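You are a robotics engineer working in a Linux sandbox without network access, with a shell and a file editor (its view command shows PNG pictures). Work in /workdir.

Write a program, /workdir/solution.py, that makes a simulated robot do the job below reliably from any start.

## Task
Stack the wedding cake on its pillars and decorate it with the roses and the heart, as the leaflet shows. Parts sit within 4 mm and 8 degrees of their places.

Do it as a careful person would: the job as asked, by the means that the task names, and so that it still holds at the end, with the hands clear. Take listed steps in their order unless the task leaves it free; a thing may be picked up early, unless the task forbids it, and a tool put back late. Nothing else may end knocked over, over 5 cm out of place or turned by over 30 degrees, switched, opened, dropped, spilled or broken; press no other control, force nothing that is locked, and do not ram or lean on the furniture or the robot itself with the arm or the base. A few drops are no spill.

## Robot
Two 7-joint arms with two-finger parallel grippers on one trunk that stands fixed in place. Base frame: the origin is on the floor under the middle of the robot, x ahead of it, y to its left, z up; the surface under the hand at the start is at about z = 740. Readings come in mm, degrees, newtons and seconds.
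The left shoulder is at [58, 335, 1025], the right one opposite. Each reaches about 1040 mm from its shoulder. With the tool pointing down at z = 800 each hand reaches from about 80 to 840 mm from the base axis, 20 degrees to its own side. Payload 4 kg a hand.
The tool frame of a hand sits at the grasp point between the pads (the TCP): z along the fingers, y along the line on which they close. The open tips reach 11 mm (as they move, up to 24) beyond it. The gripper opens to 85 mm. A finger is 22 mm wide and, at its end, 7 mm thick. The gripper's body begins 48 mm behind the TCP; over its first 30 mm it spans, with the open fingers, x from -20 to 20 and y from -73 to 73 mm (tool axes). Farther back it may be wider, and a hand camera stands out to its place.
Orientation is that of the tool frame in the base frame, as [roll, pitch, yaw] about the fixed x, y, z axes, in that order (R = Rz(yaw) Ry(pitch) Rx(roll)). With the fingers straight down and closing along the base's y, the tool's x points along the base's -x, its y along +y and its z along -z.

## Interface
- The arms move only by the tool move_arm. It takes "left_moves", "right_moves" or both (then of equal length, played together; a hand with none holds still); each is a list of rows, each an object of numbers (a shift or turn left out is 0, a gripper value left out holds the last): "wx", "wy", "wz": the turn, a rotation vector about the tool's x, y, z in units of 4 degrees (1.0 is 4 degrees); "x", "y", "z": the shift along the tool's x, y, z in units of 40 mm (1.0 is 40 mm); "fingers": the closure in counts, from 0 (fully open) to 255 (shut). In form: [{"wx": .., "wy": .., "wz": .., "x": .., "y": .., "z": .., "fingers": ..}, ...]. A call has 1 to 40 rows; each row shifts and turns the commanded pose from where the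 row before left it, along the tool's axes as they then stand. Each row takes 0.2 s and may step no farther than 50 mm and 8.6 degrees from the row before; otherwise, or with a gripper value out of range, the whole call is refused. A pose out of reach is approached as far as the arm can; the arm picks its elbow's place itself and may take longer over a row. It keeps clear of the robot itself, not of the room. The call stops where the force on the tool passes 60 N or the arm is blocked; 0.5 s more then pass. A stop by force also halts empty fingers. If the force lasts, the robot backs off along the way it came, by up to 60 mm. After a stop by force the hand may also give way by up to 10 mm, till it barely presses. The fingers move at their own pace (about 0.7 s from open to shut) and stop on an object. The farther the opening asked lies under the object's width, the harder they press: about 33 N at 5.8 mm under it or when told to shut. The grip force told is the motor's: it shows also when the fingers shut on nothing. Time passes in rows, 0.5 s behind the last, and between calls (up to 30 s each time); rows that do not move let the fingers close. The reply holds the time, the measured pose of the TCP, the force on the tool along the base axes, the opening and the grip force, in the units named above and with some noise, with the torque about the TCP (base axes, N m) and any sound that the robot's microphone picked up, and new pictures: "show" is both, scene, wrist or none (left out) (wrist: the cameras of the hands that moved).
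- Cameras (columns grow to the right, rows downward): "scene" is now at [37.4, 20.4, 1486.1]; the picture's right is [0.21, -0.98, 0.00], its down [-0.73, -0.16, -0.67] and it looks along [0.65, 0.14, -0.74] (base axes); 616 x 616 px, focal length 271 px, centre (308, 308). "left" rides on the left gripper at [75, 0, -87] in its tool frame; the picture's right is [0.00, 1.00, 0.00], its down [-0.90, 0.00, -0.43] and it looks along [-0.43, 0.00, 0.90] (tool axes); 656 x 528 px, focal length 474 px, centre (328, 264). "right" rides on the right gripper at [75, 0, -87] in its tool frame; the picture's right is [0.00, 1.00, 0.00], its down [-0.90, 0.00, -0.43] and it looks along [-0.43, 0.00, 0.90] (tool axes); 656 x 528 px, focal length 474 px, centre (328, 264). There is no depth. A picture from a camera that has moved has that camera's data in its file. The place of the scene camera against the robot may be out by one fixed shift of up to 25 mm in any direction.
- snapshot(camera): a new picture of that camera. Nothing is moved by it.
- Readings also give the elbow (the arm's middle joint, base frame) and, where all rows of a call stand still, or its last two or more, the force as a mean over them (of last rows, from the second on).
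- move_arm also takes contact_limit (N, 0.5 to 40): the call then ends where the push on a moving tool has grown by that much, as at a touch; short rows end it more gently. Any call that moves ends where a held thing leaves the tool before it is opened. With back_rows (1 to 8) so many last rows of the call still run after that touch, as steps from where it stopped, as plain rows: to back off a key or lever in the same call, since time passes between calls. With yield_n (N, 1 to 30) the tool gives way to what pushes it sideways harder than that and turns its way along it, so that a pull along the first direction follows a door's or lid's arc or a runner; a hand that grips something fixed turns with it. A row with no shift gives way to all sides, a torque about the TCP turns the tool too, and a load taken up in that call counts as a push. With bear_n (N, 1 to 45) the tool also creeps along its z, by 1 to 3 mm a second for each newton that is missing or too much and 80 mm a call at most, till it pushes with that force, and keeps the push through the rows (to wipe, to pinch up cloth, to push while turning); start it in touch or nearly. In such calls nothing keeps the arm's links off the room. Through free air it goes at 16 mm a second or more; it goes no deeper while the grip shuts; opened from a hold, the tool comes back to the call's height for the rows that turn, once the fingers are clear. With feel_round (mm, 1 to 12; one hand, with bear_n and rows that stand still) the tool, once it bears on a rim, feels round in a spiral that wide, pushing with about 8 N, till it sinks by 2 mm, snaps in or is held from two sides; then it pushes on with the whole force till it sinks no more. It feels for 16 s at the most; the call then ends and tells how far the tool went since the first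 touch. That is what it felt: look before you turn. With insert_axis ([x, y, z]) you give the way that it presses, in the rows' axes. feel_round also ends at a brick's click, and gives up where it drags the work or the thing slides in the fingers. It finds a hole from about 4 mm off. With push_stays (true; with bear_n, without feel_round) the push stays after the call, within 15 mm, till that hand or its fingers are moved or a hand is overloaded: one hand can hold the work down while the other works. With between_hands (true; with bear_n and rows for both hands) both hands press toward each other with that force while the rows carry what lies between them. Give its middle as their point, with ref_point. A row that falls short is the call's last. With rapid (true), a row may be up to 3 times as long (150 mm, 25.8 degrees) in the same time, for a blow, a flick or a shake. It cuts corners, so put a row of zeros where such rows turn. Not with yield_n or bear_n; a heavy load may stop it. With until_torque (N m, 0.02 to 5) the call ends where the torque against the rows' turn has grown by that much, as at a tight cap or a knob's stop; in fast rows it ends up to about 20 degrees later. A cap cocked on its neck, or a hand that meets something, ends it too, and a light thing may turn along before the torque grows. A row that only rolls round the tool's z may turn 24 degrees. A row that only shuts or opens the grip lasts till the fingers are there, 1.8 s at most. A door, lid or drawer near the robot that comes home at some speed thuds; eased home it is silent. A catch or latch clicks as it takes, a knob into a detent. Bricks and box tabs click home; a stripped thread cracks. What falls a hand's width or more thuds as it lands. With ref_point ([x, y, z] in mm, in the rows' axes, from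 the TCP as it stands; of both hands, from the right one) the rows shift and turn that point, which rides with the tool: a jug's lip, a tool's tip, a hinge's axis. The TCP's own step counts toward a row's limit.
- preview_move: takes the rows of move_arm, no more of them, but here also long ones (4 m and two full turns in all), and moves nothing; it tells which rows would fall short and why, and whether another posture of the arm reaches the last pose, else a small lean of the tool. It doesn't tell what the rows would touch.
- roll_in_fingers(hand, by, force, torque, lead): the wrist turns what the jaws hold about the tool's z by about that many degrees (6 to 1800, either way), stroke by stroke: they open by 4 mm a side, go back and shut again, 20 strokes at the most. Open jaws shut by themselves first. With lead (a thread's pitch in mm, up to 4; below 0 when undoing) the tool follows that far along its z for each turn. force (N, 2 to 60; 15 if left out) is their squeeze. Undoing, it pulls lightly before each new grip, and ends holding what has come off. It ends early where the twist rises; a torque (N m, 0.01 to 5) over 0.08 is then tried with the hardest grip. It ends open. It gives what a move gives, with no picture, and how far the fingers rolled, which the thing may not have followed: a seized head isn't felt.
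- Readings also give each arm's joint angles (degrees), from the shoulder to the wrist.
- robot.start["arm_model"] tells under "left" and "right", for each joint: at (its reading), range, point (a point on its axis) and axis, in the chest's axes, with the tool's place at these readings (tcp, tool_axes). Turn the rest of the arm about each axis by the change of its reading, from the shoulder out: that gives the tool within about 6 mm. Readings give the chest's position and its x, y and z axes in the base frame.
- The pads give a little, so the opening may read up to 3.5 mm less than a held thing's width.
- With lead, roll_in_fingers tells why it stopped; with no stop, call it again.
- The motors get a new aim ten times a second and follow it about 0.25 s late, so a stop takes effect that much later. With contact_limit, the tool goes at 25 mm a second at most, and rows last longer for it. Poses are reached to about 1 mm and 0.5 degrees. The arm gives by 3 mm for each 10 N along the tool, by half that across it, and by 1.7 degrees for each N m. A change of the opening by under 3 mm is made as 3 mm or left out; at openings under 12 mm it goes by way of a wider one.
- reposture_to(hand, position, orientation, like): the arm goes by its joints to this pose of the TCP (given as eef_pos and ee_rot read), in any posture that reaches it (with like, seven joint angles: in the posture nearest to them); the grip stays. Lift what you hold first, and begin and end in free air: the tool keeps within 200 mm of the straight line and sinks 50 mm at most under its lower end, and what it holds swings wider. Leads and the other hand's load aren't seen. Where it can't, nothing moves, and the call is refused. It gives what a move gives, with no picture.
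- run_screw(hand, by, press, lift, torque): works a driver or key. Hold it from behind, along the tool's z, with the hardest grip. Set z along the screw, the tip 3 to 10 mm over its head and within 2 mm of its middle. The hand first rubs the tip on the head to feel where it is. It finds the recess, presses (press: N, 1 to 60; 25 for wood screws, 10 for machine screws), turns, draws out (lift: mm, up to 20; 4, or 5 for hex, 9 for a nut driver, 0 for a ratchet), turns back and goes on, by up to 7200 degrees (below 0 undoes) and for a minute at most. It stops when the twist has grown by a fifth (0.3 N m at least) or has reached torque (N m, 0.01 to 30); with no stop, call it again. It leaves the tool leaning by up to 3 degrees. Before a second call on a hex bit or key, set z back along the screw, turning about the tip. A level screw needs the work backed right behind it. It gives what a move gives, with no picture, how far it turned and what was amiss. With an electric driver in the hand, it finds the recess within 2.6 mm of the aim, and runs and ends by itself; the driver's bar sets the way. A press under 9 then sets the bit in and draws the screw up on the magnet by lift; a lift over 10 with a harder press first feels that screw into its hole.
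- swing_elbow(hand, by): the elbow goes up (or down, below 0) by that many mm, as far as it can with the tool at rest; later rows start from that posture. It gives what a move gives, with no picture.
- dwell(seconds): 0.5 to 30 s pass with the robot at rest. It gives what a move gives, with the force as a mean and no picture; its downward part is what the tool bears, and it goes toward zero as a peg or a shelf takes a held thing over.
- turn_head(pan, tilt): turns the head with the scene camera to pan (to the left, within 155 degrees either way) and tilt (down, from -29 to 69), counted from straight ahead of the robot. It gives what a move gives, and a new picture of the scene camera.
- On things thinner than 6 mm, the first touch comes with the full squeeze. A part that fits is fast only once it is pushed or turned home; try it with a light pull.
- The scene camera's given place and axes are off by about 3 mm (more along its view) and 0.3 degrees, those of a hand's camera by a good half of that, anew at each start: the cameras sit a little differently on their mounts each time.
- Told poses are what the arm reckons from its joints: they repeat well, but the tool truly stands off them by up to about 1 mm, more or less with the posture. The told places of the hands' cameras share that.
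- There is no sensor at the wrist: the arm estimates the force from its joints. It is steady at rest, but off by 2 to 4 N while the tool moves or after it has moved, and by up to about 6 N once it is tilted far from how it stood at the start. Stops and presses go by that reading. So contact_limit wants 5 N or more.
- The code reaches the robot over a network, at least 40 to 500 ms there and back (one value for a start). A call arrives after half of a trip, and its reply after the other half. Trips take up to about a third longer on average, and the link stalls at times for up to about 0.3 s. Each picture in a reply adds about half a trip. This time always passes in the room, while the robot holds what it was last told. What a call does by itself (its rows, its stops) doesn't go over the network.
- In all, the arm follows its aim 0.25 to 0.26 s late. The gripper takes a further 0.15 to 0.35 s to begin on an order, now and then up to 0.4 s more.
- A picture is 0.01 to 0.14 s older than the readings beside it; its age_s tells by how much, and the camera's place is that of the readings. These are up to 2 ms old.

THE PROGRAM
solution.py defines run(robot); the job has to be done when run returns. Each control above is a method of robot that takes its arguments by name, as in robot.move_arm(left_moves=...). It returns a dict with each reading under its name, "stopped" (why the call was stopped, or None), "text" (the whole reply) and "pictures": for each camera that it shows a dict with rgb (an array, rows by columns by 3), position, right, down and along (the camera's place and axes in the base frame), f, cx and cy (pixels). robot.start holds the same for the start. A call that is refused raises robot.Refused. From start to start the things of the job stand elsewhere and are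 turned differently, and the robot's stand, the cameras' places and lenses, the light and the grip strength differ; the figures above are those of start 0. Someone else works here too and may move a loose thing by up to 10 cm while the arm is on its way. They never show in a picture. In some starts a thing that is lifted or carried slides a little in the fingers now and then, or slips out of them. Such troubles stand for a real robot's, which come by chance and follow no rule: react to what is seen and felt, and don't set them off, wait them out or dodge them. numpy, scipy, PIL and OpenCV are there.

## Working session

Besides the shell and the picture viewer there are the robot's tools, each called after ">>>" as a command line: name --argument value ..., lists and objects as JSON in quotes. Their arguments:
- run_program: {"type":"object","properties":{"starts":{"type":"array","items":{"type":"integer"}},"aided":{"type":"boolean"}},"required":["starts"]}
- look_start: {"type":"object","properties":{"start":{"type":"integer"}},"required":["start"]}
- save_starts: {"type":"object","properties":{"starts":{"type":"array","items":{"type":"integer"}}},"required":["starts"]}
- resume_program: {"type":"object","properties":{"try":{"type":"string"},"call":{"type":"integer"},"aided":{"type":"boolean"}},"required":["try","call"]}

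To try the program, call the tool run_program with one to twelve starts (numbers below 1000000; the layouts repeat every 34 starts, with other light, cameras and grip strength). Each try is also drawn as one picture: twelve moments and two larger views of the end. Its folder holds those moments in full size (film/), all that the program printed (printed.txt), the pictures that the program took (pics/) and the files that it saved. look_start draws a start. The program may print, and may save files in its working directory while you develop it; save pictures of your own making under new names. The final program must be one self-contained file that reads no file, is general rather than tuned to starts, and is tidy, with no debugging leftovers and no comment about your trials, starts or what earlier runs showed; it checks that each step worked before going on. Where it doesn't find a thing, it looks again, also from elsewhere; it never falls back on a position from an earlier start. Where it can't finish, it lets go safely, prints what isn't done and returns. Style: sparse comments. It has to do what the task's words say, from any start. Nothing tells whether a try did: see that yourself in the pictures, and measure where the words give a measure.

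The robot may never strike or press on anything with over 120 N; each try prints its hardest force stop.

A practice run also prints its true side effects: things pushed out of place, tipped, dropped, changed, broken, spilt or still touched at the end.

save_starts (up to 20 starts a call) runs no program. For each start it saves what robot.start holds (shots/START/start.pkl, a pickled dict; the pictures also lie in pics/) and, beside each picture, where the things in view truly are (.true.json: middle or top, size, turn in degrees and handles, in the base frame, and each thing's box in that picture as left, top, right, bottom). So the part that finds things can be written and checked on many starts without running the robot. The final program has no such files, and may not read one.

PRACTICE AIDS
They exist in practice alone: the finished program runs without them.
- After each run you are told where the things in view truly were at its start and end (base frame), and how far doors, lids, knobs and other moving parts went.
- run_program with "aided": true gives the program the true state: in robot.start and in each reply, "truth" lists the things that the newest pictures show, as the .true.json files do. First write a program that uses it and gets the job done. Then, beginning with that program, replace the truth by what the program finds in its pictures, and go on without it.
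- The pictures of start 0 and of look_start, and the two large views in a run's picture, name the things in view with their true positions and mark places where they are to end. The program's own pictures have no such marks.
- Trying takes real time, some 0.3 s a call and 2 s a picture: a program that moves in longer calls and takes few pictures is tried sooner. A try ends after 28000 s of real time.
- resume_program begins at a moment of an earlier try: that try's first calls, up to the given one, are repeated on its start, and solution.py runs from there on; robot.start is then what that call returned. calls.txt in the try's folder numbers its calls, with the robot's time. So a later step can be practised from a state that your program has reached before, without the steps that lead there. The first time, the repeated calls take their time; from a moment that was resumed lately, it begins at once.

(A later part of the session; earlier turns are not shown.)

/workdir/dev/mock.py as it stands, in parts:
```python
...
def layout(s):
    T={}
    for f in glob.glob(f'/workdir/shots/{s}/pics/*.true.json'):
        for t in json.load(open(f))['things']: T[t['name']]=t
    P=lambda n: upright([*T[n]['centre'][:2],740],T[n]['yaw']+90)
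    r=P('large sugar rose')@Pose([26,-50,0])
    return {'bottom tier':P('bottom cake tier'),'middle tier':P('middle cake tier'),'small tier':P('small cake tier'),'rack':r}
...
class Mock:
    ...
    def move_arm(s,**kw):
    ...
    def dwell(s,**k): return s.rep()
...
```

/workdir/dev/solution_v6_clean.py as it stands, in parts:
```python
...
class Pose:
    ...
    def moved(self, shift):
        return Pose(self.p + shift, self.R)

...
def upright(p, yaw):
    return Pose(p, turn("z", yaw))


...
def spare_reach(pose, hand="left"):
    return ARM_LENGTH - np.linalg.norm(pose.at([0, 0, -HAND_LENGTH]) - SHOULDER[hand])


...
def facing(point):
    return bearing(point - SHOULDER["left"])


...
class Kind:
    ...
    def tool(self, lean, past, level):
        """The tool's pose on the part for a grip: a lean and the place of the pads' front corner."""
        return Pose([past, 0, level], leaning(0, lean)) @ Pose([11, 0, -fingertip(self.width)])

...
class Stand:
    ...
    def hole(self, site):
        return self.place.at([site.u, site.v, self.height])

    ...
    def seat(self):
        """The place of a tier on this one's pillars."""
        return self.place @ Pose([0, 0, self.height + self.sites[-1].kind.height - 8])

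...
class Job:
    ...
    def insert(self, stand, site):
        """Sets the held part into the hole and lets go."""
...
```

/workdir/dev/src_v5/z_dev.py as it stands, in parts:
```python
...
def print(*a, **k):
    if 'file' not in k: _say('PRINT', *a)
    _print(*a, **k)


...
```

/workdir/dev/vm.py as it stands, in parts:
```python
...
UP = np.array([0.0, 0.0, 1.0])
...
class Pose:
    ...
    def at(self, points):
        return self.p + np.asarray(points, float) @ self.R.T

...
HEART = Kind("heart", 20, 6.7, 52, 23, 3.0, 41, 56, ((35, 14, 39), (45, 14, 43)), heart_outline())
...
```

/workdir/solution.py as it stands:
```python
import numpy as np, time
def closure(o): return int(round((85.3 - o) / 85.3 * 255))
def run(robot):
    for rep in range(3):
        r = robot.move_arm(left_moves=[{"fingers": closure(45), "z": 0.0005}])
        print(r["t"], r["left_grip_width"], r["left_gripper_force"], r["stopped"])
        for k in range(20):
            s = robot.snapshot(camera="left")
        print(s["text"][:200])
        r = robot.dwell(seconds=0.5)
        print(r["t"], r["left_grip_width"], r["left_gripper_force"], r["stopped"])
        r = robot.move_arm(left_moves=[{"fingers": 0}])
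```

```bash
cd /workdir; dev/build.sh; cmp solution.py dev/solution_v6_clean.py && echo same; cat dev/src/b_vision.py
```

```text
1500 ../vm.py
same
# Seeing

def log_colour(picture):
    return np.log(cv2.GaussianBlur(picture["rgb"].astype(np.float32), (0, 0), 0.7) + 4)


def colour_cast(picture):
    """Most of a picture taken from above shows the grey table."""
    usable = (picture["rgb"].max(2) < 250) & (picture["rgb"].min(2) > 50)
    colour = log_colour(picture)[usable]
    return np.median(colour - colour[:, 1:2], axis=0)


def blobs(mask, least, most):
    count, labels, stats, _ = cv2.connectedComponentsWithStats(mask.astype(np.uint8))
    found = []
    for label in range(1, count):
        x, y, w, h, area = stats[label]
        if least <= area <= most and x > 0 and y > 0 and x + w < mask.shape[1] and y + h < mask.shape[0]:
            rows, cols = np.nonzero(labels[y:y + h, x:x + w] == label)
            found.append(np.c_[cols + x, rows + y].astype(float))
    return found


def best_trial(cost, bounds, trials):
    """Improves on the trials, which are rows, and returns the best one and its cost."""
    best = differential_evolution(lambda q: cost(q.T), bounds, strategy="rand1bin", maxiter=40, tol=1e-3,
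                                  mutation=(0.4, 0.8), recombination=0.95, seed=0, polish=False, init=trials,
                                  updating="deferred", vectorized=True)
    return best.x, best.fun


class View:
    """A picture of the left hand's camera. Mount is the camera's true pose in the tool frame."""

    def __init__(self, picture, mount, cast):
        axes = np.stack([picture["right"], picture["down"], picture["along"]], 1)
        R = Rotation.from_matrix(axes @ CAMERA_AXES.T).as_matrix()
        self.tool = Pose(picture["position"] - R @ CAMERA_AT, R)
        self.eye = self.tool @ mount
        self.f, self.centre = picture["f"], np.array([picture["cx"], picture["cy"]]) - 0.5
        colour = log_colour(picture) - cast
        self.light = colour.mean(2)
        self.yellow = colour[..., 1] - colour[..., 2]
        self.red = colour[..., 0] - colour[..., 1] - self.yellow

    def project(self, points):
        local = (points - self.eye.p) @ self.eye.R
        return local[..., :2] / local[..., 2:] * self.f + self.centre

    def on_plane(self, pixels, z):
        rays = np.insert((np.atleast_2d(pixels) - self.centre) / self.f, 2, 1, axis=1) @ self.eye.R.T
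        return self.eye.p + rays * (z - self.eye.p[2]) / np.minimum(rays[:, 2:], -1e-3)

    def scale(self, point):
        """Millimetres to a pixel at that point."""
        return (point - self.eye.p) @ self.eye.R[:, 2] / self.f

    def sample(self, channel, points):
        pixels = self.project(points).astype(np.float32).reshape(-1, points.shape[-2], 2)
        return cv2.remap(channel, pixels, None, cv2.INTER_LINEAR).reshape(points.shape[:-1] + channel.shape[2:])

    def slopes(self, blur, plain_roses=False):
        """How brightness and colour change to the right and downward."""
        channels = np.dstack([self.light, self.yellow + self.red])
        if plain_roses:
            channels[self.bloom] = 3.8, 0.8
        smooth = cv2.GaussianBlur(channels, (0, 0), blur)
        return np.dstack([cv2.Sobel(smooth, -1, 1, 0), cv2.Sobel(smooth, -1, 0, 1)]) * blur / 3

    def on_edges(self, slopes, trials):
        """How well the strokes of each trial lie on edges in the picture, from 0 to 1."""
        along = np.gradient(self.project(trials), axis=2)
        along /= np.linalg.norm(along, axis=3, keepdims=True)
        change = self.sample(slopes, trials.reshape(len(trials), -1, 3)).reshape(*trials.shape[:3], 4)
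        edges = np.linalg.norm((change[..., :2] * along[..., 1:] - change[..., 2:] * along[..., :1]).mean(2), axis=2)
        return (edges / (edges + 0.08)).mean(1)

    @cached_property
    def rosy(self):
        return cv2.morphologyEx(np.uint8(self.red > 0.24), cv2.MORPH_CLOSE, np.ones((3, 3), np.uint8))

    @cached_property
    def bloom(self):
        """Where petals or the green beneath them show."""
        return (self.rosy > 0) | (self.red + self.yellow < -0.08)

    @cached_property
    def blobs(self):
        around = cv2.morphologyEx(self.light, cv2.MORPH_CLOSE, np.ones((55, 55), np.uint8))
        golden = cv2.morphologyEx(self.yellow, cv2.MORPH_TOPHAT, np.ones((33, 33), np.uint8))
        return {"dark": blobs((self.light < around - 0.53) & (self.red < 0.2), 6, 2500),
                "gold": blobs((golden > 0.21) & (self.light > np.log(38)), 3, 900),
                "red": blobs(self.rosy, 80, 40000)}

    def spots(self, look, size, z):
        """Pixels and places, at height z, of the blobs that have this look and radius."""
        found = []
        for blob in self.blobs[look]:
            pixel = blob.mean(0)
            point = self.on_plane(pixel, z)[0]
            if look == "dark":
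                narrow, wide = 2 * np.sqrt(np.abs(np.linalg.eigvalsh(np.cov(self.on_plane(blob, z)[:, :2].T))))
                fits = abs(wide - size - 0.3) < 0.85 and narrow > 0.72 * wide
            else:
                slant = np.cos(np.arctan(np.linalg.norm(pixel - self.centre) / self.f))
                share = np.sqrt(len(blob) / np.pi * slant) * self.scale(point) / size
                fits = 0.5 < share < 1.7 if look == "gold" else 0.8 < share < 1.15
            if fits:
                found.append((pixel, point))
        return found


@dataclass
class Match:
    view: View
    mark: Mark
    pixel: np.ndarray
    point: np.ndarray

    def misfit(self, place):
        point = place.at(self.mark.point)
        doubt = {"dark": 0.3, "gold": 0.45, "red": 1.5}[self.mark.look]
        return (self.view.project(point) - self.pixel) * self.view.scale(point) / doubt


def agreeing(matches, place):
    """The matches that agree with this place, one for each mark in each view, and their score."""
    points = place.at([match.mark.point for match in matches])
    eyes = np.array([match.view.eye.p for match in matches])
    rays = np.array([match.point for match in matches]) - eyes
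    gaps = np.linalg.norm(np.cross(points - eyes, rays), axis=1) / np.linalg.norm(rays, axis=1)
    best = {}
    for k in np.nonzero(gaps < 4)[0]:
        match, key = matches[k], (id(matches[k].view), id(matches[k].mark))
        if match.mark.look == "gold" and ahead(bearing(points[k] - place.p)) @ rays[k] > -0.2 * np.linalg.norm(rays[k]):
            continue
        if gaps[k] < best.get(key, (4 if match.mark.look == "red" else 2.6,))[0]:
            best[key] = (gaps[k], match)
    return [match for _, match in best.values()], sum(1 - gap / 10 for gap, _ in best.values())


def has_ribbon(view, stand, place):
    toward = bearing(view.eye.p - place.p)
    points = np.array([place.p + ahead(toward + a) * stand.radius + z * UP
                       for z in (19, 23, 27) for a in range(-60, 61, 20)])
    return (view.sample(view.red, points).reshape(3, -1).max(0) > 0.12).sum() >= 3


def ribbon_shift(view, stand, place):
    """How much higher than expected the top of the tier's ribbon shows."""
    heights, toward = np.arange(10, 45, 0.25), bearing(view.eye.p - place.p)
    points = np.array([place.p + ahead(toward + a) * stand.radius + heights[:, None] * UP for a in range(-20, 21, 5)])
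    red = np.median(view.sample(view.red, points), axis=0)
    return heights[red > max(0.12, red.max() / 2)].max(initial=0) - 29.2


def pairings(views, stand, guess):
    """Every blob with every mark of the stand that it may be."""
    level = stand.level if guess is None else guess.p[2]
    matches, spots = [], {}
    for view, mark in product(views, stand.marks()):
        key = (id(view), mark.look, mark.size, mark.point[2])
        if key not in spots:
            spots[key] = view.spots(mark.look, mark.size, level + mark.point[2])
        matches += [Match(view, mark, pixel, point) for pixel, point in spots[key]
                    if guess is None or np.linalg.norm((point - guess.p)[:2]) < 2 * stand.radius + 130]
    return matches


def in_place(view, stand):
    """Whether the view, which may be a grazing one, shows the stand where it is thought to be."""
    matches = pairings([view], stand, stand.place)
    count = len(agreeing(matches, stand.place)[0]) if matches else 0
    return count + (stand.beads > 0 and has_ribbon(view, stand, stand.place)) >= 2


def identify(views, stand, guess, others=()):
    """The stand's place and the matches that show it. Of places that fit alike, the one nearest the guess is taken."""
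    level = stand.level if guess is None else guess.p[2]
    matches = pairings(views, stand, guess)
    old_yaw = 0 if guess is None else guess.yaw
    places = [(old_yaw, match, match) for match in matches]
    for a, b in combinations(matches, 2):
        wanted, seen = (b.mark.point - a.mark.point)[:2], (b.point - a.point)[:2]
        if np.hypot(*wanted) > 15 and abs(np.hypot(*wanted) - np.hypot(*seen)) < 3:
            places.append((bearing(seen) - bearing(wanted), a, b))
    best = (0, None, [])
    for yaw, a, b in places:
        place = upright((a.point + b.point - turn("z", yaw) @ (a.mark.point + b.mark.point)) / 2, yaw)
        place.p[2] = level
        if any(np.linalg.norm((place.p - other.place.p)[:2]) < other.radius + stand.radius for other in others):
            continue
        found, score = agreeing(matches, place)
        swung = abs(wrap(yaw - old_yaw))
        score -= swung / 150
        if guess is None or np.linalg.norm((place.p - guess.p)[:2]) > 12 or swung > 12:
            enough = len(found) >= 4 or (len(stand.sites) == 1 and any(match.mark.site for match in found))
            if not enough or (stand.beads and len(found) < 6 and not has_ribbon(views[0], stand, place)):
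                continue
            score -= 0.9
        if score > best[0]:
            best = (score, place, found)
    return best[1:]


def refine(matches, place, level, slack, firm):
    """The place that fits the matches best. Slack says how far height and tilt may be off;
    a firm place is given up only as far as the matches demand."""
    def changed(q):
        return Pose(place.p + q[:3], Rotation.from_rotvec(q[3:], degrees=True).as_matrix() @ place.R)

    def misfits(q):
        expected = [*(q[:2] / (1.5 if firm else 20)), (place.p[2] + q[2] - level) / slack,
                    *(q[3:5] / (0.3 * slack)), q[5] / (1.2 if firm else 5)]
        return np.concatenate([*(match.misfit(changed(q)) for match in matches), expected])

    result = changed(least_squares(misfits, np.zeros(6), loss="soft_l1", f_scale=1.5).x)
    return result if slack > 2 else upright(result.p, result.yaw)


def fit_mount(view):
    """The camera's pose on the hand, from the edges of the open fingers, and the misfit in pixels."""
    def find(edge, span):
        pixels = view.project(view.tool.at(edge))
        inside = view.project(view.tool.at([5, 1.05 * edge[0, 1], 0]))
        normal = (pixels[-1] - pixels[0])[::-1] * [1, -1]
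        normal *= np.sign(normal @ (pixels[7] - inside)) / np.linalg.norm(normal)
        steps = np.arange(-span, span, 0.25)
        across = (pixels[:, None] + steps[:, None] * normal).astype(np.float32)
        profile = np.median(cv2.remap(np.exp(view.light), across, None, cv2.INTER_LINEAR), axis=0)
        slope = np.gradient(profile).clip(1e-3)
        weights = slope ** 2 * (np.abs(steps - steps[np.argmax(slope / profile)]) < 2.5)
        return edge[7], pixels[7] + normal * np.average(steps, weights=weights), normal

    def misfits(at):
        view.eye = view.tool @ Pose(at, CAMERA_AXES)
        return np.array([(view.project(view.tool.at(point)) - pixel) @ normal for point, pixel, normal in found])

    edges = [np.linspace(start, end, 15) * [1, side * OPEN / 2, 1] for side in (1, -1)
             for start, end in (((-11, 1, -20), (-11, 1, 2)), ((-6, 1, 10.8), (7, 1, 10.8)))]
    at = CAMERA_AT
    for span in (28, 8):
        found = [find(edge, span) for edge in edges]
        at = least_squares(misfits, at, loss="soft_l1", f_scale=0.5).x
        misfit = np.abs(misfits(at)).max()
    return Pose(at, CAMERA_AXES), misfit


def fit_outline(view, strokes, guess, pivot, drop, rise, pitch, roll=0):
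    """The pose at which the strokes lie best on edges in the picture, and how well, from 0 to 1.
    It may lie lower or higher than the guess, and pitched or rolled about the height of the pivot."""
    def cost(trials, slopes):
        R = Rotation.from_euler("xy", trials[:, 3:], degrees=True).as_matrix()
        turned = (strokes - pivot * UP) @ R.transpose(0, 2, 1)[:, None] + pivot * UP
        points = guess.at(turned + trials[:, None, None, :3])
        return np.abs(trials) @ [0.006, 0.006, 0.002, 0.002, 0.002] - view.on_edges(slopes, points)

    depth, coarse = min(pitch, 4), 2 if roll else 1
    soft, sharp = view.slopes(1.6), view.slopes(0.8)
    trials = grid(np.linspace(-depth, depth, 5), [0], np.arange(-drop, rise, 0.4 * coarse),
                  np.arange(-roll, roll + 1, 2), np.arange(-pitch, pitch + 1, coarse))
    costs = np.concatenate([cost(part, soft) for part in np.array_split(trials, len(trials) // 2000 + 1)])
    trials = trials[np.argsort(costs)[:80]]
    trials += np.random.default_rng(0).normal(size=trials.shape) * [0.3, 0.3, 0, 0.3, 0]
    bounds = [(-1.5 * depth, 1.5 * depth), (-2, 2), (-drop, rise), (-roll - 2, roll + 2), (-pitch, pitch)]
    best, least = best_trial(lambda q: cost(q, sharp), bounds, trials)
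    x, y, z, rolled, pitched = best * [1, bool(roll), 1, bool(roll), 1]
    return guess @ Pose([x, y, z + pivot], turn("xy", [rolled, pitched])) @ Pose(-pivot * UP), -least


def fit_hold(view, kind, tool):
    """The tool's pose on the part in its fingers, which may have slid."""
    guess, pivot = view.tool @ tool.inverse(), tool.at([0, 0, 12])[2]
    near, wide = ((3, 3, 0), (10, 6, 0)) if kind in ROSES else ((3, 3, 2), (20, 12, 24, 14 * (kind is HEART)))
    (near, near_score), (wide, wide_score) = (fit_outline(view, kind.outline, guess, pivot, *limits)
                                              for limits in (near, wide))
    part, tip = wide if wide_score > near_score + 0.04 else near, Pose([0, 0, -kind.spike])
    return part.inverse() @ view.tool if (part @ tip).distance(guess @ tip) > 2 else tool


def hole_shows(view, hole, size):
    return any(np.linalg.norm(point - hole) < 3.5 for _, point in view.spots("dark", size, hole[2]))


def standing(view, stand, site):
    """Whether a part is seen to stand in this hole."""
    kind, hole = site.kind, stand.hole(site)
    if hole_shows(view, hole, kind.hole):
        return False
    if kind in ROSES:
        return (view.sample(view.red, hole + ring(0.6 * kind.radius, 0.6 * kind.height, 12)) > 0.24).sum() >= 11
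    guess = upright(hole, stand.place.yaw if kind is HEART else bearing(hole - view.eye.p))
    return fit_outline(view, kind.outline[kind.outline[:, 0, 2] > 0], guess, 0, 2, 5, 2)[1] > 0.45


# A fallen part. A trial is a row of x, y and z of its middle, the heading of its top, and its tilt.

def lying_axes(trials, sight=-UP):
    z = Rotation.from_euler("yz", trials[:, [4, 3]], degrees=True).apply(UP)
    y = np.cross(z, sight)
    y /= np.linalg.norm(y, axis=1, keepdims=True)
    return np.stack([np.cross(y, z), y, z], 1)


def lying(kind, trial):
    """The pose of the part, with its x downward."""
    return Pose(trial[:3], lying_axes(np.array([trial]))[0].T) @ Pose(-kind.middle * UP)


def laid(view, kind, strokes, trials):
    sight = trials[:, :3] - view.eye.p
    axes = lying_axes(trials, -UP if kind is HEART else sight)
    if kind in ROSES:
        axes[:, 0] *= -np.sign((axes[:, 2] * sight).sum(1, keepdims=True))
    return trials[:, None, None, :3] + (strokes - kind.middle * UP) @ axes[:, None]


def roundness(view, kind, trials):
    """How clearly each trial is brighter along its middle than at its flanks, as a pillar or a spike is."""
    sides = kind.whole_outline[(kind.whole_outline[..., 0] == 0).all(1)]
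    inner, outer = (view.sample(view.light, laid(view, kind, sides * [1, share, 1], trials).reshape(len(trials), -1, 3))
                    for share in (0.4, 1))
    rise = (inner - outer).reshape(len(trials), -1, 2, 4).min(2)
    return (rise / (np.abs(rise) + 0.04)).mean((1, 2))


def likeness(view, slopes, kind, trials):
    edges = view.on_edges(slopes, laid(view, kind, kind.whole_outline, trials))
    return edges if kind is HEART else edges + roundness(view, kind, trials) / 3


def resting(view, pixel, height, columns):
    """The point behind the pixel that is so high over the table or a stand, unless something known hides it."""
    ray = view.on_plane(pixel, TABLE + height + np.arange(300, -3, -2.0)[:, None])
    ray = ray[:np.argmax(distances(ray - height * UP, columns[columns[:, 2] > 25]) < 0.5) + 1]
    if clearance(ray, columns) > 0 and 230 < ray[-1, 0] < 830 and -280 < ray[-1, 1] < 600:
        return ray[-1]


def patch_hints(view, kind, columns):
    """Sets of trials, one at each patch of the colour of a rose or the heart."""
    coloured = np.uint8(view.yellow > 0.5 if kind is HEART else view.bloom)
    patches = cv2.morphologyEx(coloured, cv2.MORPH_CLOSE, np.ones((13, 13)))
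    depth = cv2.GaussianBlur(cv2.distanceTransform(patches, cv2.DIST_L2, 5), (0, 0), 2)
    for y, x in np.argwhere((depth > 5) & (depth == cv2.dilate(depth, np.ones((25, 25))))):
        if (point := resting(view, np.array([x, y]), kind.lying_height, columns)) is not None:
            yield point, grid(np.arange(-4, 7, 2), [-2, 0, 2], [0], np.arange(0, 360, 5), kind.lying_tilts)


def edge_hints(view, kind, columns):
    """Sets of trials, one at each straight edge that may be a pillar's."""
    contrast = (view.light - cv2.medianBlur(np.uint8(view.light * 40), 31) / 40) * 300 + 128
    for ends in cv2.createLineSegmentDetector().detect(np.uint8(contrast.clip(0, 255)))[0].reshape(-1, 2, 2):
        if (point := resting(view, ends.mean(0), kind.lying_height, columns)) is not None:
            edge = np.subtract(*view.on_plane(ends, point[2]))
            if 0.25 < np.linalg.norm(edge) / kind.height < 1:
                headings = [bearing(edge), bearing(-edge)]
                yield point, grid(np.arange(-18, 19, 3), np.arange(-7.5, 8, 1.5), [0], headings, kind.lying_tilts)


def sightings(view, kind, columns):
    """What looks somewhat like the fallen part, as scores and trials."""
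    slopes, found = view.slopes(1.2, plain_roses=True), []
    for point, trials in (edge_hints if kind in PILLARS else patch_hints)(view, kind, columns):
        trials[:, :3] = point + Rotation.from_euler("z", trials[:, 3:4], degrees=True).apply(trials[:, :3])
        scores = roundness(view, kind, trials) if kind in PILLARS else likeness(view, slopes, kind, trials)
        found.append((scores.max(), trials[scores.argmax()]))
    return found


def distinct(found):
    """The trials of the sightings, best first and one to a place."""
    kept = []
    for _, trial in sorted(found, key=lambda sighting: -sighting[0]):
        if all(np.linalg.norm(trial[:3] - other[:3]) > 20 for other in kept):
            kept.append(trial)
    return kept


def fit_lying(views, kind, trial):
    """How well the views show the part resting near this trial, and the trial that fits them best."""
    def cost(trials):
        lowest = trials[:, 2] + (lying_axes(trials)[..., 2] @ (kind.points() - kind.middle * UP).T).min(1)
        unrest = 0.015 * np.abs(lowest - level) + 0.005 * np.abs(trials[:, 4:] - kind.lying_tilts).min(1)
        return unrest - np.mean([likeness(view, changes, kind, trials) for view, changes in zip(views, slopes)], axis=0)

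    chance, level = np.random.default_rng(0), trial[2] - kind.lying_height
    for blur, span in ((2.5, [8, 8, 8, 15, 25]), (0.8, [2, 2, 2, 4, 6])):
        slopes = [view.slopes(blur, plain_roses=True) for view in views]
        trials = trial + chance.normal(0, 0.35, (100, 5)) * span
        trial, least = best_trial(cost, np.c_[trial - span, trial + span], trials)
    return -least, trial


def settled(part, kind, columns):
    """The part lowered till it rests on what is beneath it."""
    points = part.at(kind.points())
    inside = np.linalg.norm(points[:, None, :2] - columns[:, :2], axis=2) < columns[:, 2] - 3
    gaps = points[:, 2:] - columns[:, 3]
    return part.moved(-max(0, min(gaps[inside & (gaps > -4)], default=0)) * UP)
```

>>> save_starts --starts '[20,21,22,23,24,25,26,27,28,29,30,31,32,33]'

```text
shots/20: start.pkl, pics/000_scene.true.json, pics/000_right.true.json, pics/000_left.true.json
shots/21: start.pkl, pics/000_scene.true.json, pics/000_right.true.json, pics/000_left.true.json
shots/22: start.pkl, pics/000_scene.true.json, pics/000_right.true.json, pics/000_left.true.json
shots/23: start.pkl, pics/000_scene.true.json, pics/000_right.true.json, pics/000_left.true.json
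shots/24: start.pkl, pics/000_scene.true.json, pics/000_right.true.json, pics/000_left.true.json
shots/25: start.pkl, pics/000_scene.true.json, pics/000_right.true.json, pics/000_left.true.json
shots/26: start.pkl, pics/000_scene.true.json, pics/000_right.true.json, pics/000_left.true.json
shots/27: start.pkl, pics/000_scene.true.json, pics/000_right.true.json, pics/000_left.true.json
shots/28: start.pkl, pics/000_scene.true.json, pics/000_right.true.json, pics/000_left.true.json
shots/29: start.pkl, pics/000_scene.true.json, pics/000_right.true.json, pics/000_left.true.json
shots/30: start.pkl, pics/000_scene.true.json, pics/000_right.true.json, pics/000_left.true.json
shots/31: start.pkl, pics/000_scene.true.json, pics/000_right.true.json, pics/000_left.true.json
shots/32: start.pkl, pics/000_scene.true.json, pics/000_right.true.json, pics/000_left.true.json
shots/33: start.pkl, pics/000_scene.true.json, pics/000_right.true.json, pics/000_left.true.json
```

```bash
cd /workdir/dev; nproc; cat > t31.py <<'E'
import sys; sys.path.insert(0,'/workdir/dev')
from mock import *
np.set_printoptions(precision=0,suppress=True,linewidth=200)
for s in range(34):
    try: L=layout(s)
    except KeyError as e: print(s,'missing',e); continue
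    r=L['rack']; hole=r.at([-26,-50,42]); seat=upright([*L['bottom tier'].p[:2],1057],L['bottom tier'].yaw)
    out=[]
    for g in HEART.grips:
        pose=upright(hole,r.yaw)@HEART.tool(*g); p2=seat@HEART.tool(*g)
        out+= [round(spare_reach(pose.moved(72*UP))), round(spare_reach(pose)), round(spare_reach(p2.moved(72*UP)))]
    print(s,'rack',r.p[:2],'%.0f'%r.yaw,'hole',hole[:2],'facing %.0f'%facing(hole),'reach',out,'bottom',L['bottom tier'].p[:2],'%.0f facing %.0f'%(L['bottom tier'].yaw,facing(seat.p)),'mid',L['middle tier'].p[:2],'%.0f'%L['middle tier'].yaw,'small',L['small tier'].p[:2],'%.0f'%L['small tier'].yaw)
E
python3 t31.py
```

```text
2
0 rack [642. -84.] -3 hole [ 614. -133.] facing -40 reach [108, 120, 105, 142, 150, 158] bottom [667. 182.] -1 facing -14 mid [586. 409.] -1 small [745. 425.] -5
1 rack [575. -85.] -12 hole [ 539. -129.] facing -44 reach [175, 188, 130, 213, 222, 184] bottom [641. 198.] -7 facing -13 mid [572. 417.] 2 small [736. 405.] 19
2 rack [632. -61.] -7 hole [ 600. -107.] facing -39 reach [145, 157, 140, 182, 191, 192] bottom [616. 196.] 2 facing -14 mid [579. 436.] -21 small [734. 411.] 11
3 rack [596. -86.] 0 hole [ 570. -136.] facing -43 reach [123, 136, 146, 153, 162, 196] bottom [595. 176.] 4 facing -16 mid [516. 426.] 24 small [698. 428.] 23
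4 rack [536. -84.] -21 hole [ 494. -121.] facing -46 reach [223, 238, 106, 265, 275, 158] bottom [663. 198.] 5 facing -13 mid [525. 434.] -2 small [706. 383.] -7
5 rack [581. -92.] -3 hole [ 553. -141.] facing -44 reach [137, 149, 108, 168, 176, 161] bottom [654. 169.] 1 facing -16 mid [541. 410.] -7 small [714. 353.] 0
6 rack [ 550. -102.] -9 hole [ 516. -148.] facing -46 reach [165, 178, 118, 198, 207, 171] bottom [650. 202.] 3 facing -13 mid [516. 438.] -21 small [696. 444.] -20
7 rack [612. -99.] -9 hole [ 578. -145.] facing -43 reach [133, 146, 105, 170, 178, 156] bottom [656. 177.] 5 facing -15 mid [568. 445.] -17 small [719. 429.] -2
8 rack [510. -80.] -2 hole [ 483. -129.] facing -48 reach [179, 192, 155, 206, 215, 207] bottom [589. 174.] -2 facing -17 mid [488. 408.] 18 small [681. 369.] -13
9 rack [633. -84.] -2 hole [ 606. -133.] facing -41 reach [110, 122, 103, 144, 152, 152] bottom [652. 185.] 11 facing -14 mid [589. 445.] 4 small [738. 374.] -3
10 rack [ 613. -100.] 20 hole [ 605. -156.] facing -42 reach [31, 41, 116, 45, 52, 167] bottom [643. 183.] 5 facing -15 mid [576. 422.] -8 small [719. 443.] 2
11 rack [ 654. -107.] -13 hole [ 618. -149.] facing -41 reach [114, 126, 132, 155, 163, 179] bottom [603. 185.] 13 facing -15 mid [541. 444.] -4 small [737. 420.] 2
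12 rack [557. -96.] -24 hole [ 513. -131.] facing -46 reach [210, 224, 108, 254, 264, 160] bottom [653. 181.] 5 facing -15 mid [521. 420.] -10 small [693. 363.] -6
13 rack [ 600. -110.] 19 hole [ 592. -166.] facing -43 reach [33, 44, 163, 48, 55, 217] bottom [587. 195.] -5 facing -15 mid [540. 441.] 13 small [708. 383.] -15
14 rack [ 628. -112.] -7 hole [ 596. -158.] facing -43 reach [108, 120, 106, 144, 152, 160] bottom [664. 180.] -1 facing -14 mid [585. 425.] 16 small [740. 399.] 7
15 rack [517. -89.] -11 hole [ 482. -133.] facing -48 reach [199, 212, 94, 233, 242, 147] bottom [678. 189.] 4 facing -13 mid [526. 445.] 2 small [662. 452.] -10
16 rack [492. -76.] 20 hole [ 484. -132.] facing -48 reach [110, 122, 159, 119, 127, 212] bottom [592. 196.] -3 facing -15 mid [580. 445.] -11 small [730. 385.] 0
17 rack [591. -83.] 5 hole [ 570. -135.] facing -43 reach [111, 123, 110, 137, 145, 160] bottom [649. 180.] 6 facing -15 mid [544. 418.] -19 small [731. 432.] 10
18 rack [511. -88.] -16 hole [ 472. -129.] facing -48 reach [218, 232, 136, 255, 265, 186] bottom [609. 189.] 8 facing -15 mid [489. 416.] -11 small [667. 444.] 29
19 rack [ 609. -112.] -7 hole [ 577. -158.] facing -44 reach [119, 131, 102, 154, 162, 154] bottom [661. 170.] 3 facing -15 mid [564. 434.] 1 small [713. 400.] -9
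20 rack [ 592. -102.] -11 hole [ 557. -146.] facing -44 reach [149, 162, 123, 186, 195, 175] bottom [636. 184.] 3 facing -15 mid [554. 415.] 4 small [704. 428.] 28
21 rack [631. -88.] -6 hole [ 600. -135.] facing -41 reach [121, 133, 92, 157, 165, 142] bottom [670. 180.] 9 facing -14 mid [567. 410.] -11 small [727. 373.] 10
22 rack [636. -94.] 26 hole [ 635. -150.] facing -40 reach [0, 10, 140, 12, 18, 193] bottom [615. 182.] -2 facing -15 mid [531. 410.] -2 small [677. 362.] -2
23 rack [617. -65.] 4 hole [ 595. -117.] facing -40 reach [114, 126, 123, 143, 151, 175] bottom [640. 197.] 4 facing -13 mid [574. 420.] -12 small [735. 432.] -7
24 rack [603. -91.] -12 hole [ 567. -135.] facing -43 reach [154, 167, 143, 193, 201, 196] bottom [616. 185.] -5 facing -15 mid [586. 459.] 7 small [748. 370.] -3
25 rack [550. -86.] -10 hole [ 516. -130.] facing -45 reach [182, 195, 103, 217, 226, 157] bottom [674. 177.] -8 facing -14 mid [491. 415.] -19 small [675. 416.] 31
26 rack [569. -59.] -11 hole [ 534. -103.] facing -43 reach [196, 210, 98, 234, 243, 151] bottom [679. 191.] 0 facing -13 mid [562. 438.] -19 small [727. 368.] 7
27 rack [672. -93.] -20 hole [ 631. -131.] facing -39 reach [130, 142, 99, 175, 184, 148] bottom [659. 188.] 11 facing -14 mid [557. 447.] -14 small [737. 401.] -2
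28 rack [607. -98.] -21 hole [ 565. -135.] facing -43 reach [171, 184, 140, 215, 224, 190] bottom [602. 188.] 8 facing -15 mid [535. 407.] 5 small [683. 442.] 15
29 rack [585. -84.] -19 hole [ 544. -123.] facing -43 reach [190, 204, 117, 233, 242, 171] bottom [658. 194.] -6 facing -13 mid [552. 425.] -14 small [740. 435.] 1
30 rack [605. -93.] 36 hole [ 614. -149.] facing -41 reach [-19, -9, 122, -16, -9, 176] bottom [648. 205.] 0 facing -12 mid [532. 445.] -8 small [694. 403.] 12
31 rack [602. -91.] -4 hole [ 573. -139.] facing -43 reach [130, 142, 126, 163, 171, 174] bottom [615. 186.] 12 facing -15 mid [555. 435.] 0 small [716. 431.] -2
32 rack [ 551. -104.] 22 hole [ 545. -160.] facing -45 reach [52, 63, 116, 62, 69, 167] bottom [641. 170.] 3 facing -16 mid [521. 410.] 26 small [707. 430.] -6
33 rack [ 599. -108.] -19 hole [ 558. -147.] facing -44 reach [163, 176, 90, 206, 215, 139] bottom [672. 187.] 11 facing -14 mid [439. 367.] 3 small [724. 419.] -4
```

```bash
cd /workdir; cat dev/moved.py; ls runs/043_start30 runs/042_start21; grep -h "Trying again" runs/*/printed.txt | sort | uniq -c | sort -rn | head -30; grep -l "rack is not where" runs/*/printed.txt
```

```text
import pickle,sys,glob,numpy as np
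np.set_printoptions(precision=0,suppress=True,linewidth=200)
for run in sys.argv[1:]:
    L=pickle.load(open(run+'/log.pkl','rb')); last={}; st=None
    for e in L:
        if 'left_eef_pos' in e['reply']: st=e['reply']
        for t in e['reply'].get('truth') or []:
            n=t['name']
            if not('tier' in n or n=='heart topper'): continue
            p=np.array([*t['centre'][:2],t['foot_top_z'][0]],float)
            if n in last and p[2]<765 and last[n][0][2]<765 and np.linalg.norm(p-last[n][0])>9 and not(n[0]=='m' and ('push' in e['tag'] or 'carry' in e['tag'] and np.linalg.norm(p-last[n][0])>110)):
                print(run[-11:],e['n'],e['tag'],'|',n,last[n][0],'c',last[n][2],'->',p,'d %.0f'%np.linalg.norm(p-last[n][0]),'yaw',last[n][1],t['yaw'],'others',*[f"{k[:3]}{v[0][:2]}" for k,v in last.items() if k!=n and 'tier' in k])
            last[n]=(p,t['yaw'],e['n'])
runs/042_start21:
calls.txt
film
film.png
pics
printed.txt
solution.py

runs/043_start30:
calls.txt
film
film.png
pics
printed.txt
solution.py
     52 Trying again: the left hand did not get there (the held thing left the tool).
     33 Trying again: there is no free way for the left hand.
     26 Trying again: the middle tier is not where it was.
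     14 Trying again: the heart is lost.
     12 Trying again: the small tier is not where it was.
     10 Trying again: the long pillar is lost.
      8 Trying again: the short pillar is lost.
      6 Trying again: there is no room for the hand at the rack.
      6 Trying again: the small tier is not to be seen.
      6 Trying again: the fingers did not close on the large rose.
      5 Trying again: there is no room for the hand at the fallen heart.
      5 Trying again: the large rose is lost.
      4 Trying again: the long pillar is not seen in its hole.
      3 Trying again: there is no room for the hand at the fallen short pillar.
      3 Trying again: there is no room for the hand at the fallen rose.
      3 Trying again: the small tier was not carried to its place.
      3 Trying again: the rack is not where it was.
      2 Trying again: there is no room for the hand at the fallen large rose.
      2 Trying again: the rose is not yet held so that it can be set in.
      2 Trying again: the fingers did not close on the fallen large rose.
      2 Trying again: the fingers did not close on the fallen heart.
      2 Trying again: it found no way there; nothing moved.
      1 Trying again: the rose is not seen in its hole.
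      1 Trying again: the long pillar does not go into its hole.
      1 Trying again: the left hand did not get there (stopped in row 7 (left hand): the held thing left the tool; the commanded pose is now the measured one).
      1 Trying again: the left hand did not get there (stopped in row 5 (left hand): the held thing left the tool; the commanded pose is now the measured one).
      1 Trying again: the left hand did not get there (stopped in row 3 (left hand): the held thing left the tool; the commanded pose is now the measured one).
      1 Trying again: the left hand did not get there (stopped in row 29 (left hand): the held thing left the tool; the commanded pose is now the measured one).
      1 Trying again: the left hand did not get there (stopped in row 21 (left hand): the held thing left the tool; the commanded pose is now the measured one).
      1 Trying again: the large rose is not yet held so that it can be set in.
runs/039_start70/printed.txt
runs/042_start21/printed.txt
runs/042_start25/printed.txt
```

```bash
cd /workdir; head -c 900 runs/042_start21/calls.txt; echo; cat runs/042_start21/printed.txt runs/042_start25/printed.txt; grep -n "rack" runs/039_start70/dev.txt | head -20; ls runs/042_start21/film; python3 dev/moved.py runs/0[0-3]*_start* 2>/dev/null | tail -40
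```

```text
1 4.3 s reposture_to
2 7.1 s reposture_to
3 7.4 s snapshot
4 8.2 s preview_move
5 12.0 s move_arm
6 12.3 s snapshot
7 12.9 s preview_move
8 15.2 s move_arm
9 15.5 s snapshot
10 16.1 s preview_move
11 18.7 s move_arm
12 19.0 s snapshot
13 19.8 s preview_move
14 22.4 s move_arm
15 22.7 s snapshot
16 23.3 s preview_move
17 26.8 s move_arm
18 27.1 s snapshot
19 27.9 s preview_move
20 29.9 s move_arm
21 30.2 s snapshot
22 30.9 s preview_move
23 33.1 s move_arm
24 33.4 s snapshot
25 34.0 s preview_move
26 37.4 s move_arm
27 37.8 s snapshot
28 38.4 s preview_move
29 40.4 s move_arm
30 40.7 s snapshot
31 44.0 s move_arm
32 45.8 s move_arm
33 47.4 s move_arm
34 49.7 s move_arm
35 50.0 s preview_move
36 51.8 s move_arm
37 52.2 s snapshot
38 52.7 s snapshot
39 53.4 s preview_move
40 55.8 s move_arm
41 56.1 s snapshot
42 56.8 s preview_move
43 58.9 s move_arm
44 59.2 s snapshot
45 62.0 s move_arm
46
Trying again: the long pillar is not seen in its hole.
Trying again: the rack is not where it was.
Trying again: the rack is not where it was.
3:[c6 t12]  upd rack rrrrr [633.3 -61.8 740. ] -6.9 err [ 1.9 -1.7] 
6:[c9 t14]  upd rack rrrr [632.8 -61.6 740. ] -7.1 err [ 1.4 -1.6] 
15:[c27 t33]  upd rack rrrr [632.8 -61.5 740. ] -7.1 err [ 1.4 -1.5] 
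16:[c30 t35]  upd rack rrr [632.3 -60.8 740. ] -7.1 err [ 0.9 -0.8] 
18:[c37 t46]  upd rack drrr [632.3 -60.6 740. ] -7.0 err [ 0.9 -0.6] 
27:[c54 t65]  upd rack drrr [632.5 -60.8 740. ] -6.8 err [ 1.1 -0.8] 
28:[c57 t68]  upd rack rr [632.3 -60.4 740. ] -7.0 err [ 0.9 -0.4] 
30:[c64 t79]  upd rack drrrd [632.4 -60.5 740.2] -7.0 err [ 1.  -0.5] 
39:[c81 t99]  upd rack drrd [632.3 -61.  740. ] -6.9 err [ 0.9 -0.9] 
40:[c84 t102]  upd rack drrd [632.1 -60.8 740.1] -7.1 err [ 0.7 -0.8] 
42:[c91 t112]  upd rack rrdd [632.  -60.8 740.1] -7.0 err [ 0.7 -0.9] 
51:[c108 t131]  upd rack drdd [632.3 -61.  740.1] -7.0 err [ 0.9 -1. ] 
52:[c111 t135]  upd rack drdd [631.9 -60.6 740.1] -7.0 err [ 0.5 -0.6] 
54:[c118 t144]  upd rack rddd [632.1 -60.8 740. ] -7.0 err [ 0.8 -0.9] 
63:[c135 t164]  upd rack dddd [632.3 -60.8 740.1] -6.9 err [ 0.9 -0.8] 
64:[c138 t166]  upd rack drdd [631.9 -60.9 740.1] -7.0 err [ 0.6 -1. ] 
66:[c145 t177]  upd rack dddd [632.2 -61.  740.2] -7.0 err [ 0.8 -1.1] 
75:[c162 t196]  upd rack ddddd [632.1 -61.  740.1] -6.9 err [ 0.8 -1. ] 
76:[c165 t198]  upd rack  [632.1 -61.  740.1] -6.9 err [ 0.8 -1. ] 
78:[c172 t210]  upd rack  [632.1 -61.  740.1] -6.9 err [ 0.8 -1. ] 
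00_0s.png
01_38s.png
02_72s.png
03_106s.png
04_151s.png
05_218s.png
06_275s.png
07_379s.png
08_530s.png
09_660s.png
10_771s.png
11_874s.png
```

View /workdir/runs/042_start21/film.png

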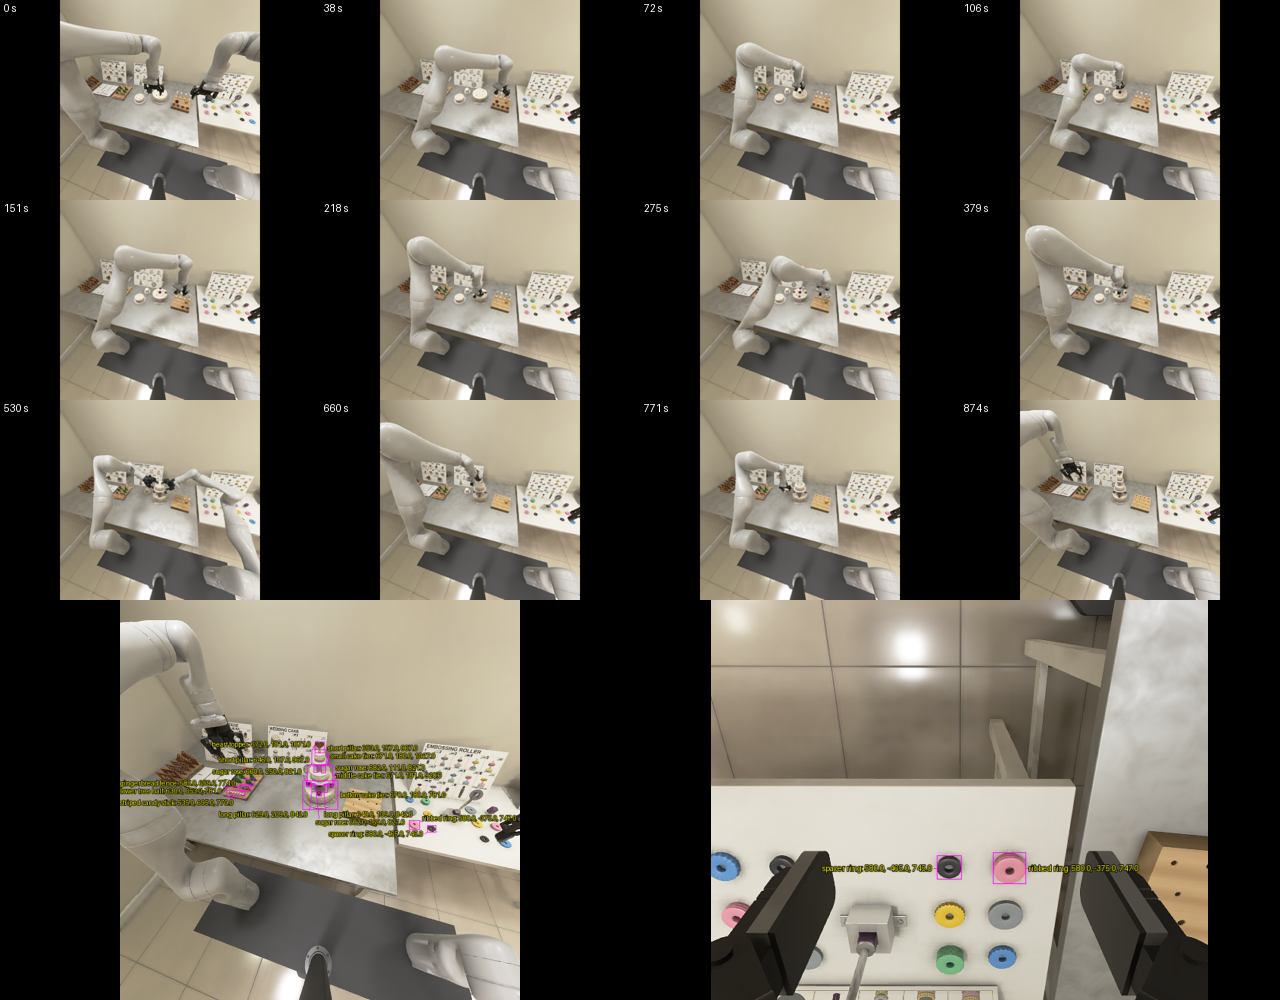

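```bash
cd /workdir; grep -n -B6 -A8 "rack is not where" runs/039_start70/dev.txt | cut -c1-170; for r in runs/0[2-4]*_start*; do [ -f $r/dev.txt ] && grep "upd rack" $r/dev.txt | grep -o "\[ *[0-9.]* *-[0-9.]* *7[0-9.]* *\]" | tr -d '[]' | awk -v r=$r 'NR==1{x=$1;y=$2}{d=sqrt(($1-x)^2+($2-y)^2); if(d>m)m=d} END{if(m>5)print r,m}'; done
```

```text
138-[c315 t434]    hand middle cake tier [-1.7 14.7 50.5] tilt 4 yaw -88.0 at [614.0, 196.0, 940.0] w 85.2 0.1
139-[c329 t465] == seated middle tier 
140-[c335 t471]  upd middle tier ggddddggdddd [616.9 195.9 887.1] 1.7 err [ 0.9 -0.1  0.1] yaw -0.3 tilt 0.2
141-[c335 t471] == take short pillar
142-[c338 t474]  upd rack dddddddd [632.2 -60.9 740.5] -6.9 err [ 1.  -0.8] 
143-[c341 t477]  upd rack dddd [629.3 -55.7 740.9] -9.4 err [-2.   3.3] 
144:[c341 t477] PRINT Trying again: the rack is not where it was.
145-[c345 t485] == take short pillar
146-[c348 t489]  upd rack ddddddd [632.  -60.9 740.4] -7.0 err [ 0.8 -0.8] 
147-[c351 t492]  upd rack dd [632.3 -60.6 740.1] -7.1 err [ 1.1 -0.5] 
148-[c358 t502]    hand short pillar [-1.4  0.5 21.4] tilt 0 yaw -97.0 at [637.0, 19.0, 891.0] w 12.0 17.0
149-[c358 t502]  upd rack ddddd [632.  -60.5 740.3] -6.9 err [ 0.8 -0.4] 
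150-[c359 t502]    hand short pillar [-1.   0.4 22.1] tilt 0 yaw -97.0 at [637.0, 19.0, 890.0] w 12.0 17.0
151-[c359 t502] == insert middle tier 21,-21
152-[c362 t506]    hand short pillar [-2.   0.  22.2] tilt 0 yaw -96.0 at [551.0, 194.0, 1046.0] w 12.0 16.6
runs/020_start10 620.711
runs/020_start11 663.108
runs/020_start9 639.045
runs/021_start15 525.444
runs/021_start16 496.834
runs/021_start18 517.224
runs/021_start35 582.341
runs/021_start38 543.566
runs/022_start12 566.073
runs/022_start18 518.247
runs/022_start36 635.169
runs/023_start18 518.855
runs/023_start36 635.467
runs/024_start12 566.63
runs/024_start18 518.838
runs/024_start40 560.833
runs/025_start12 566.681
runs/028_start46 567.367
runs/028_start49 525.019
runs/028_start50 495.93
runs/029_start11 663.608
runs/029_start16 497.6
runs/036_start2 635.904
runs/037_start10 621.418
runs/037_start3 602.782
runs/038_start11 663.541
runs/038_start17 598.695
runs/039_start12 566.728
runs/039_start18 518.872
runs/039_start70 635.046
runs/039_start71 602.131
runs/041_start76 517.136
runs/041_start79 663.327
runs/041_start80 566.857
runs/041_start81 611.234
runs/041_start82 639.428
```

```bash
cd /workdir; python3 - <<'E'
import glob,re,numpy as np
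n=0
for f in sorted(glob.glob('runs/*/dev.txt')):
    P=[tuple(map(float,m)) for m in re.findall(r'upd rack \w* \[ *([\d.]+) +(-?[\d.]+) +[\d.]+ *\]',open(f).read())]
    if len(P)<10: continue
    n+=1; P=np.array(P); d=np.linalg.norm(P-np.median(P,0),axis=1)
    if d.max()>5: print(f,d.max().round(1),(d>5).sum(),len(d))
print(n)
E
```

```text
runs/021_start16/dev.txt 8.3 1 44
runs/039_start70/dev.txt 5.9 1 46
84
```

```bash
cd /workdir; cat > dev/e9.py <<'E'
import numpy as np
PLAN = [((50,), 10), ((49,), 10), ((48,), 10), ((47,), 10)]
def closure(o): return int(round((85.3 - o) / 85.3 * 255))
def run(robot):
    for seq, n in PLAN:
        out = []
        for k in range(n):
            rs = [robot.move_arm(left_moves=[{"fingers": closure(o)}]) for o in seq][-1:]
            rs += [robot.dwell(seconds=0.5) for _ in range(7)]
            w = np.array([r["left_grip_width"] for r in rs]); f = np.array([r["left_gripper_force"] for r in rs])
            s = "%.1f/%.1f" % (np.median(w), np.median(f))
            if np.ptp(w) > 1.0 or f.max() > 6 or any(r["stopped"] for r in rs):
                s += "[" + " ".join("%.1f/%.0f" % x for x in zip(w, f)) + "]"
            out.append(s)
            robot.move_arm(left_moves=[{"fingers": 0}])
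        print(seq, *out)
E
cp dev/e9.py solution.py
```

```text
(no output)
```

>>> resume_program --try "043_start30" --call 463

```text
start 30: the program ran to its end; ended at 1108 s after 360 calls; force stops 0; side effects: none; picture: runs/060_start30/film.png
truly, at the start (base frame, mm): bottom cake tier middle [648.0, 205.0, 781.0], turned -90.0 degrees; middle cake tier middle [532.0, 445.0, 773.0], turned -98.0 degrees; small cake tier middle [694.0, 403.0, 769.0], turned -78.0 degrees; long pillar middle [624.0, 13.0, 802.0], turned -54.0 degrees; short pillar middle [582.0, -18.0, 796.0], turned -54.0 degrees; sugar rose middle [498.0, -79.0, 781.0], turned -54.0 degrees; long pillar middle [654.0, -28.0, 802.0], turned -54.0 degrees; short pillar middle [612.0, -58.0, 796.0], turned -54.0 degrees; sugar rose middle [527.0, -119.0, 781.0], turned -54.0 degrees; long pillar middle [683.0, -68.0, 802.0], turned -54.0 degrees; short pillar middle [641.0, -99.0, 796.0], turned -54.0 degrees; sugar rose middle [557.0, -160.0, 781.0], turned -54.0 degrees; long pillar middle [712.0, -109.0, 802.0], turned -54.0 degrees; short pillar middle [670.0, -139.0, 796.0], turned -54.0 degrees; sugar rose middle [586.0, -200.0, 781.0], turned -54.0 degrees; large sugar rose middle [555.0, -68.0, 783.0], turned -54.0 degrees
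truly, at the end (base frame, mm): bottom cake tier middle [648.0, 205.0, 781.0], turned -90.0 degrees; middle cake tier middle [648.0, 204.0, 920.0], turned -89.0 degrees; small cake tier middle [699.0, 403.0, 769.0], turned -78.0 degrees; short pillar middle [669.0, 183.0, 967.0], turned -34.0 degrees; short pillar middle [668.0, 226.0, 967.0], turned -33.0 degrees; sugar rose middle [648.0, 135.0, 821.0], turned -25.0 degrees; long pillar middle [611.0, 169.0, 842.0], turned -23.0 degrees; short pillar middle [627.0, 183.0, 967.0], turned -23.0 degrees; sugar rose middle [649.0, 275.0, 821.0], turned -13.0 degrees; long pillar middle [612.0, 241.0, 842.0], turned -20.0 degrees; short pillar middle [626.0, 225.0, 967.0], turned -83.0 degrees; sugar rose middle [579.0, 205.0, 821.0], turned -41.0 degrees; heart topper middle [613.0, -149.0, 796.0], turned -54.0 degrees; leaflet middle [926.0, 385.0, 873.0], turned -91.0 degrees; pointed tree half middle [675.0, 653.0, 790.0], turned -90.0 degrees; lower tree half middle [630.0, 653.0, 781.0], turned -90.0 degrees
(50,) 49.9/1.8 49.9/1.6 49.9/1.6 49.9/1.7 49.9/1.6 49.9/2.0 49.9/1.9 49.9/1.7 49.9/1.8 49.9/1.8
(49,) 49.3/2.1 49.3/1.3[49.6/2 49.3/6 49.3/2 49.3/1 49.3/1 49.3/1 49.3/1 49.3/1] 49.3/1.4[49.3/1 49.3/1 49.3/2 49.3/1 49.3/1 49.3/1 49.3/2 49.3/2] 49.6/0.9[43.2/13 49.6/0 49.6/1 49.6/1 49.6/1 49.6/1 49.6/1 49.6/1] 48.6/1.5 49.3/1.6 49.6/1.4 48.6/1.5[49.6/3 48.6/1 48.6/1 48.6/1 48.6/2 48.6/1 48.6/2 48.6/2] 49.3/1.4 48.3/2.0
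(48,) 48.0/2.0 48.3/1.9 48.0/1.8 48.3/1.9[48.3/2 48.3/2 48.3/2 48.3/2 48.3/1 48.3/2 48.3/2 48.3/2] 48.3/1.5[48.3/1 48.3/2 48.3/1 48.3/2 48.3/2 48.3/2 48.3/2 48.3/1] 48.3/0.8[48.3/0 48.3/0 48.3/1 48.3/1 48.3/1 48.3/1 48.3/2 48.3/1] 47.7/2.2 48.0/2.0 47.7/1.8 48.0/1.7
(47,) 47.7/1.9 47.7/2.1[47.7/2 47.7/2 47.7/2 47.7/2 47.7/2 47.7/3 47.7/2 47.7/2] 48.0/1.1[42.9/19 48.0/2 48.0/1 48.0/1 48.0/1 48.0/1 48.0/2 48.0/1] 47.7/1.6 47.7/1.4[47.7/1 47.7/1 47.7/1 47.7/2 47.7/2 47.7/1 47.7/1 47.7/2] 47.7/1.4[47.7/1 47.7/2 47.7/1 47.7/1 47.7/2 47.7/1 47.7/2 47.7/1] 47.7/1.8[47.7/3 47.4/2 47.7/2 47.7/1 47.4/2 47.7/2 47.7/2 47.7/2] 47.4/1.5 47.7/1.6[48.0/2 57.0/0 47.7/2 47.7/2 47.7/2 47.7/2 47.7/2 47.7/1] 47.7/1.7[47.7/1 47.7/1 47.7/2 47.7/2 47.7/2 47.7/2 47.7/2 47.7/2]
```

```bash
cd /workdir; cat > solution.py <<'E'
import numpy as np
def run(robot):
    robot.move_arm(left_moves=[{"z": -0.5}] * 5)
    for rep in range(3):
        out = []
        for c in range(100, 123):
            r = robot.move_arm(left_moves=[{"fingers": c}])
            r2 = robot.dwell(seconds=0.5)
            out.append("%d:%.1f%s" % (c, r["left_grip_width"] - 85.3 * (1 - c / 255), "" if abs(r2["left_grip_width"] - r["left_grip_width"]) < 0.1 else "(%.1f)" % (r2["left_grip_width"] - 85.3 * (1 - c / 255))))
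            robot.move_arm(left_moves=[{"fingers": 0 if rep < 2 else c - 14}])
        print(*out)
E
```

```text
(no output)
```

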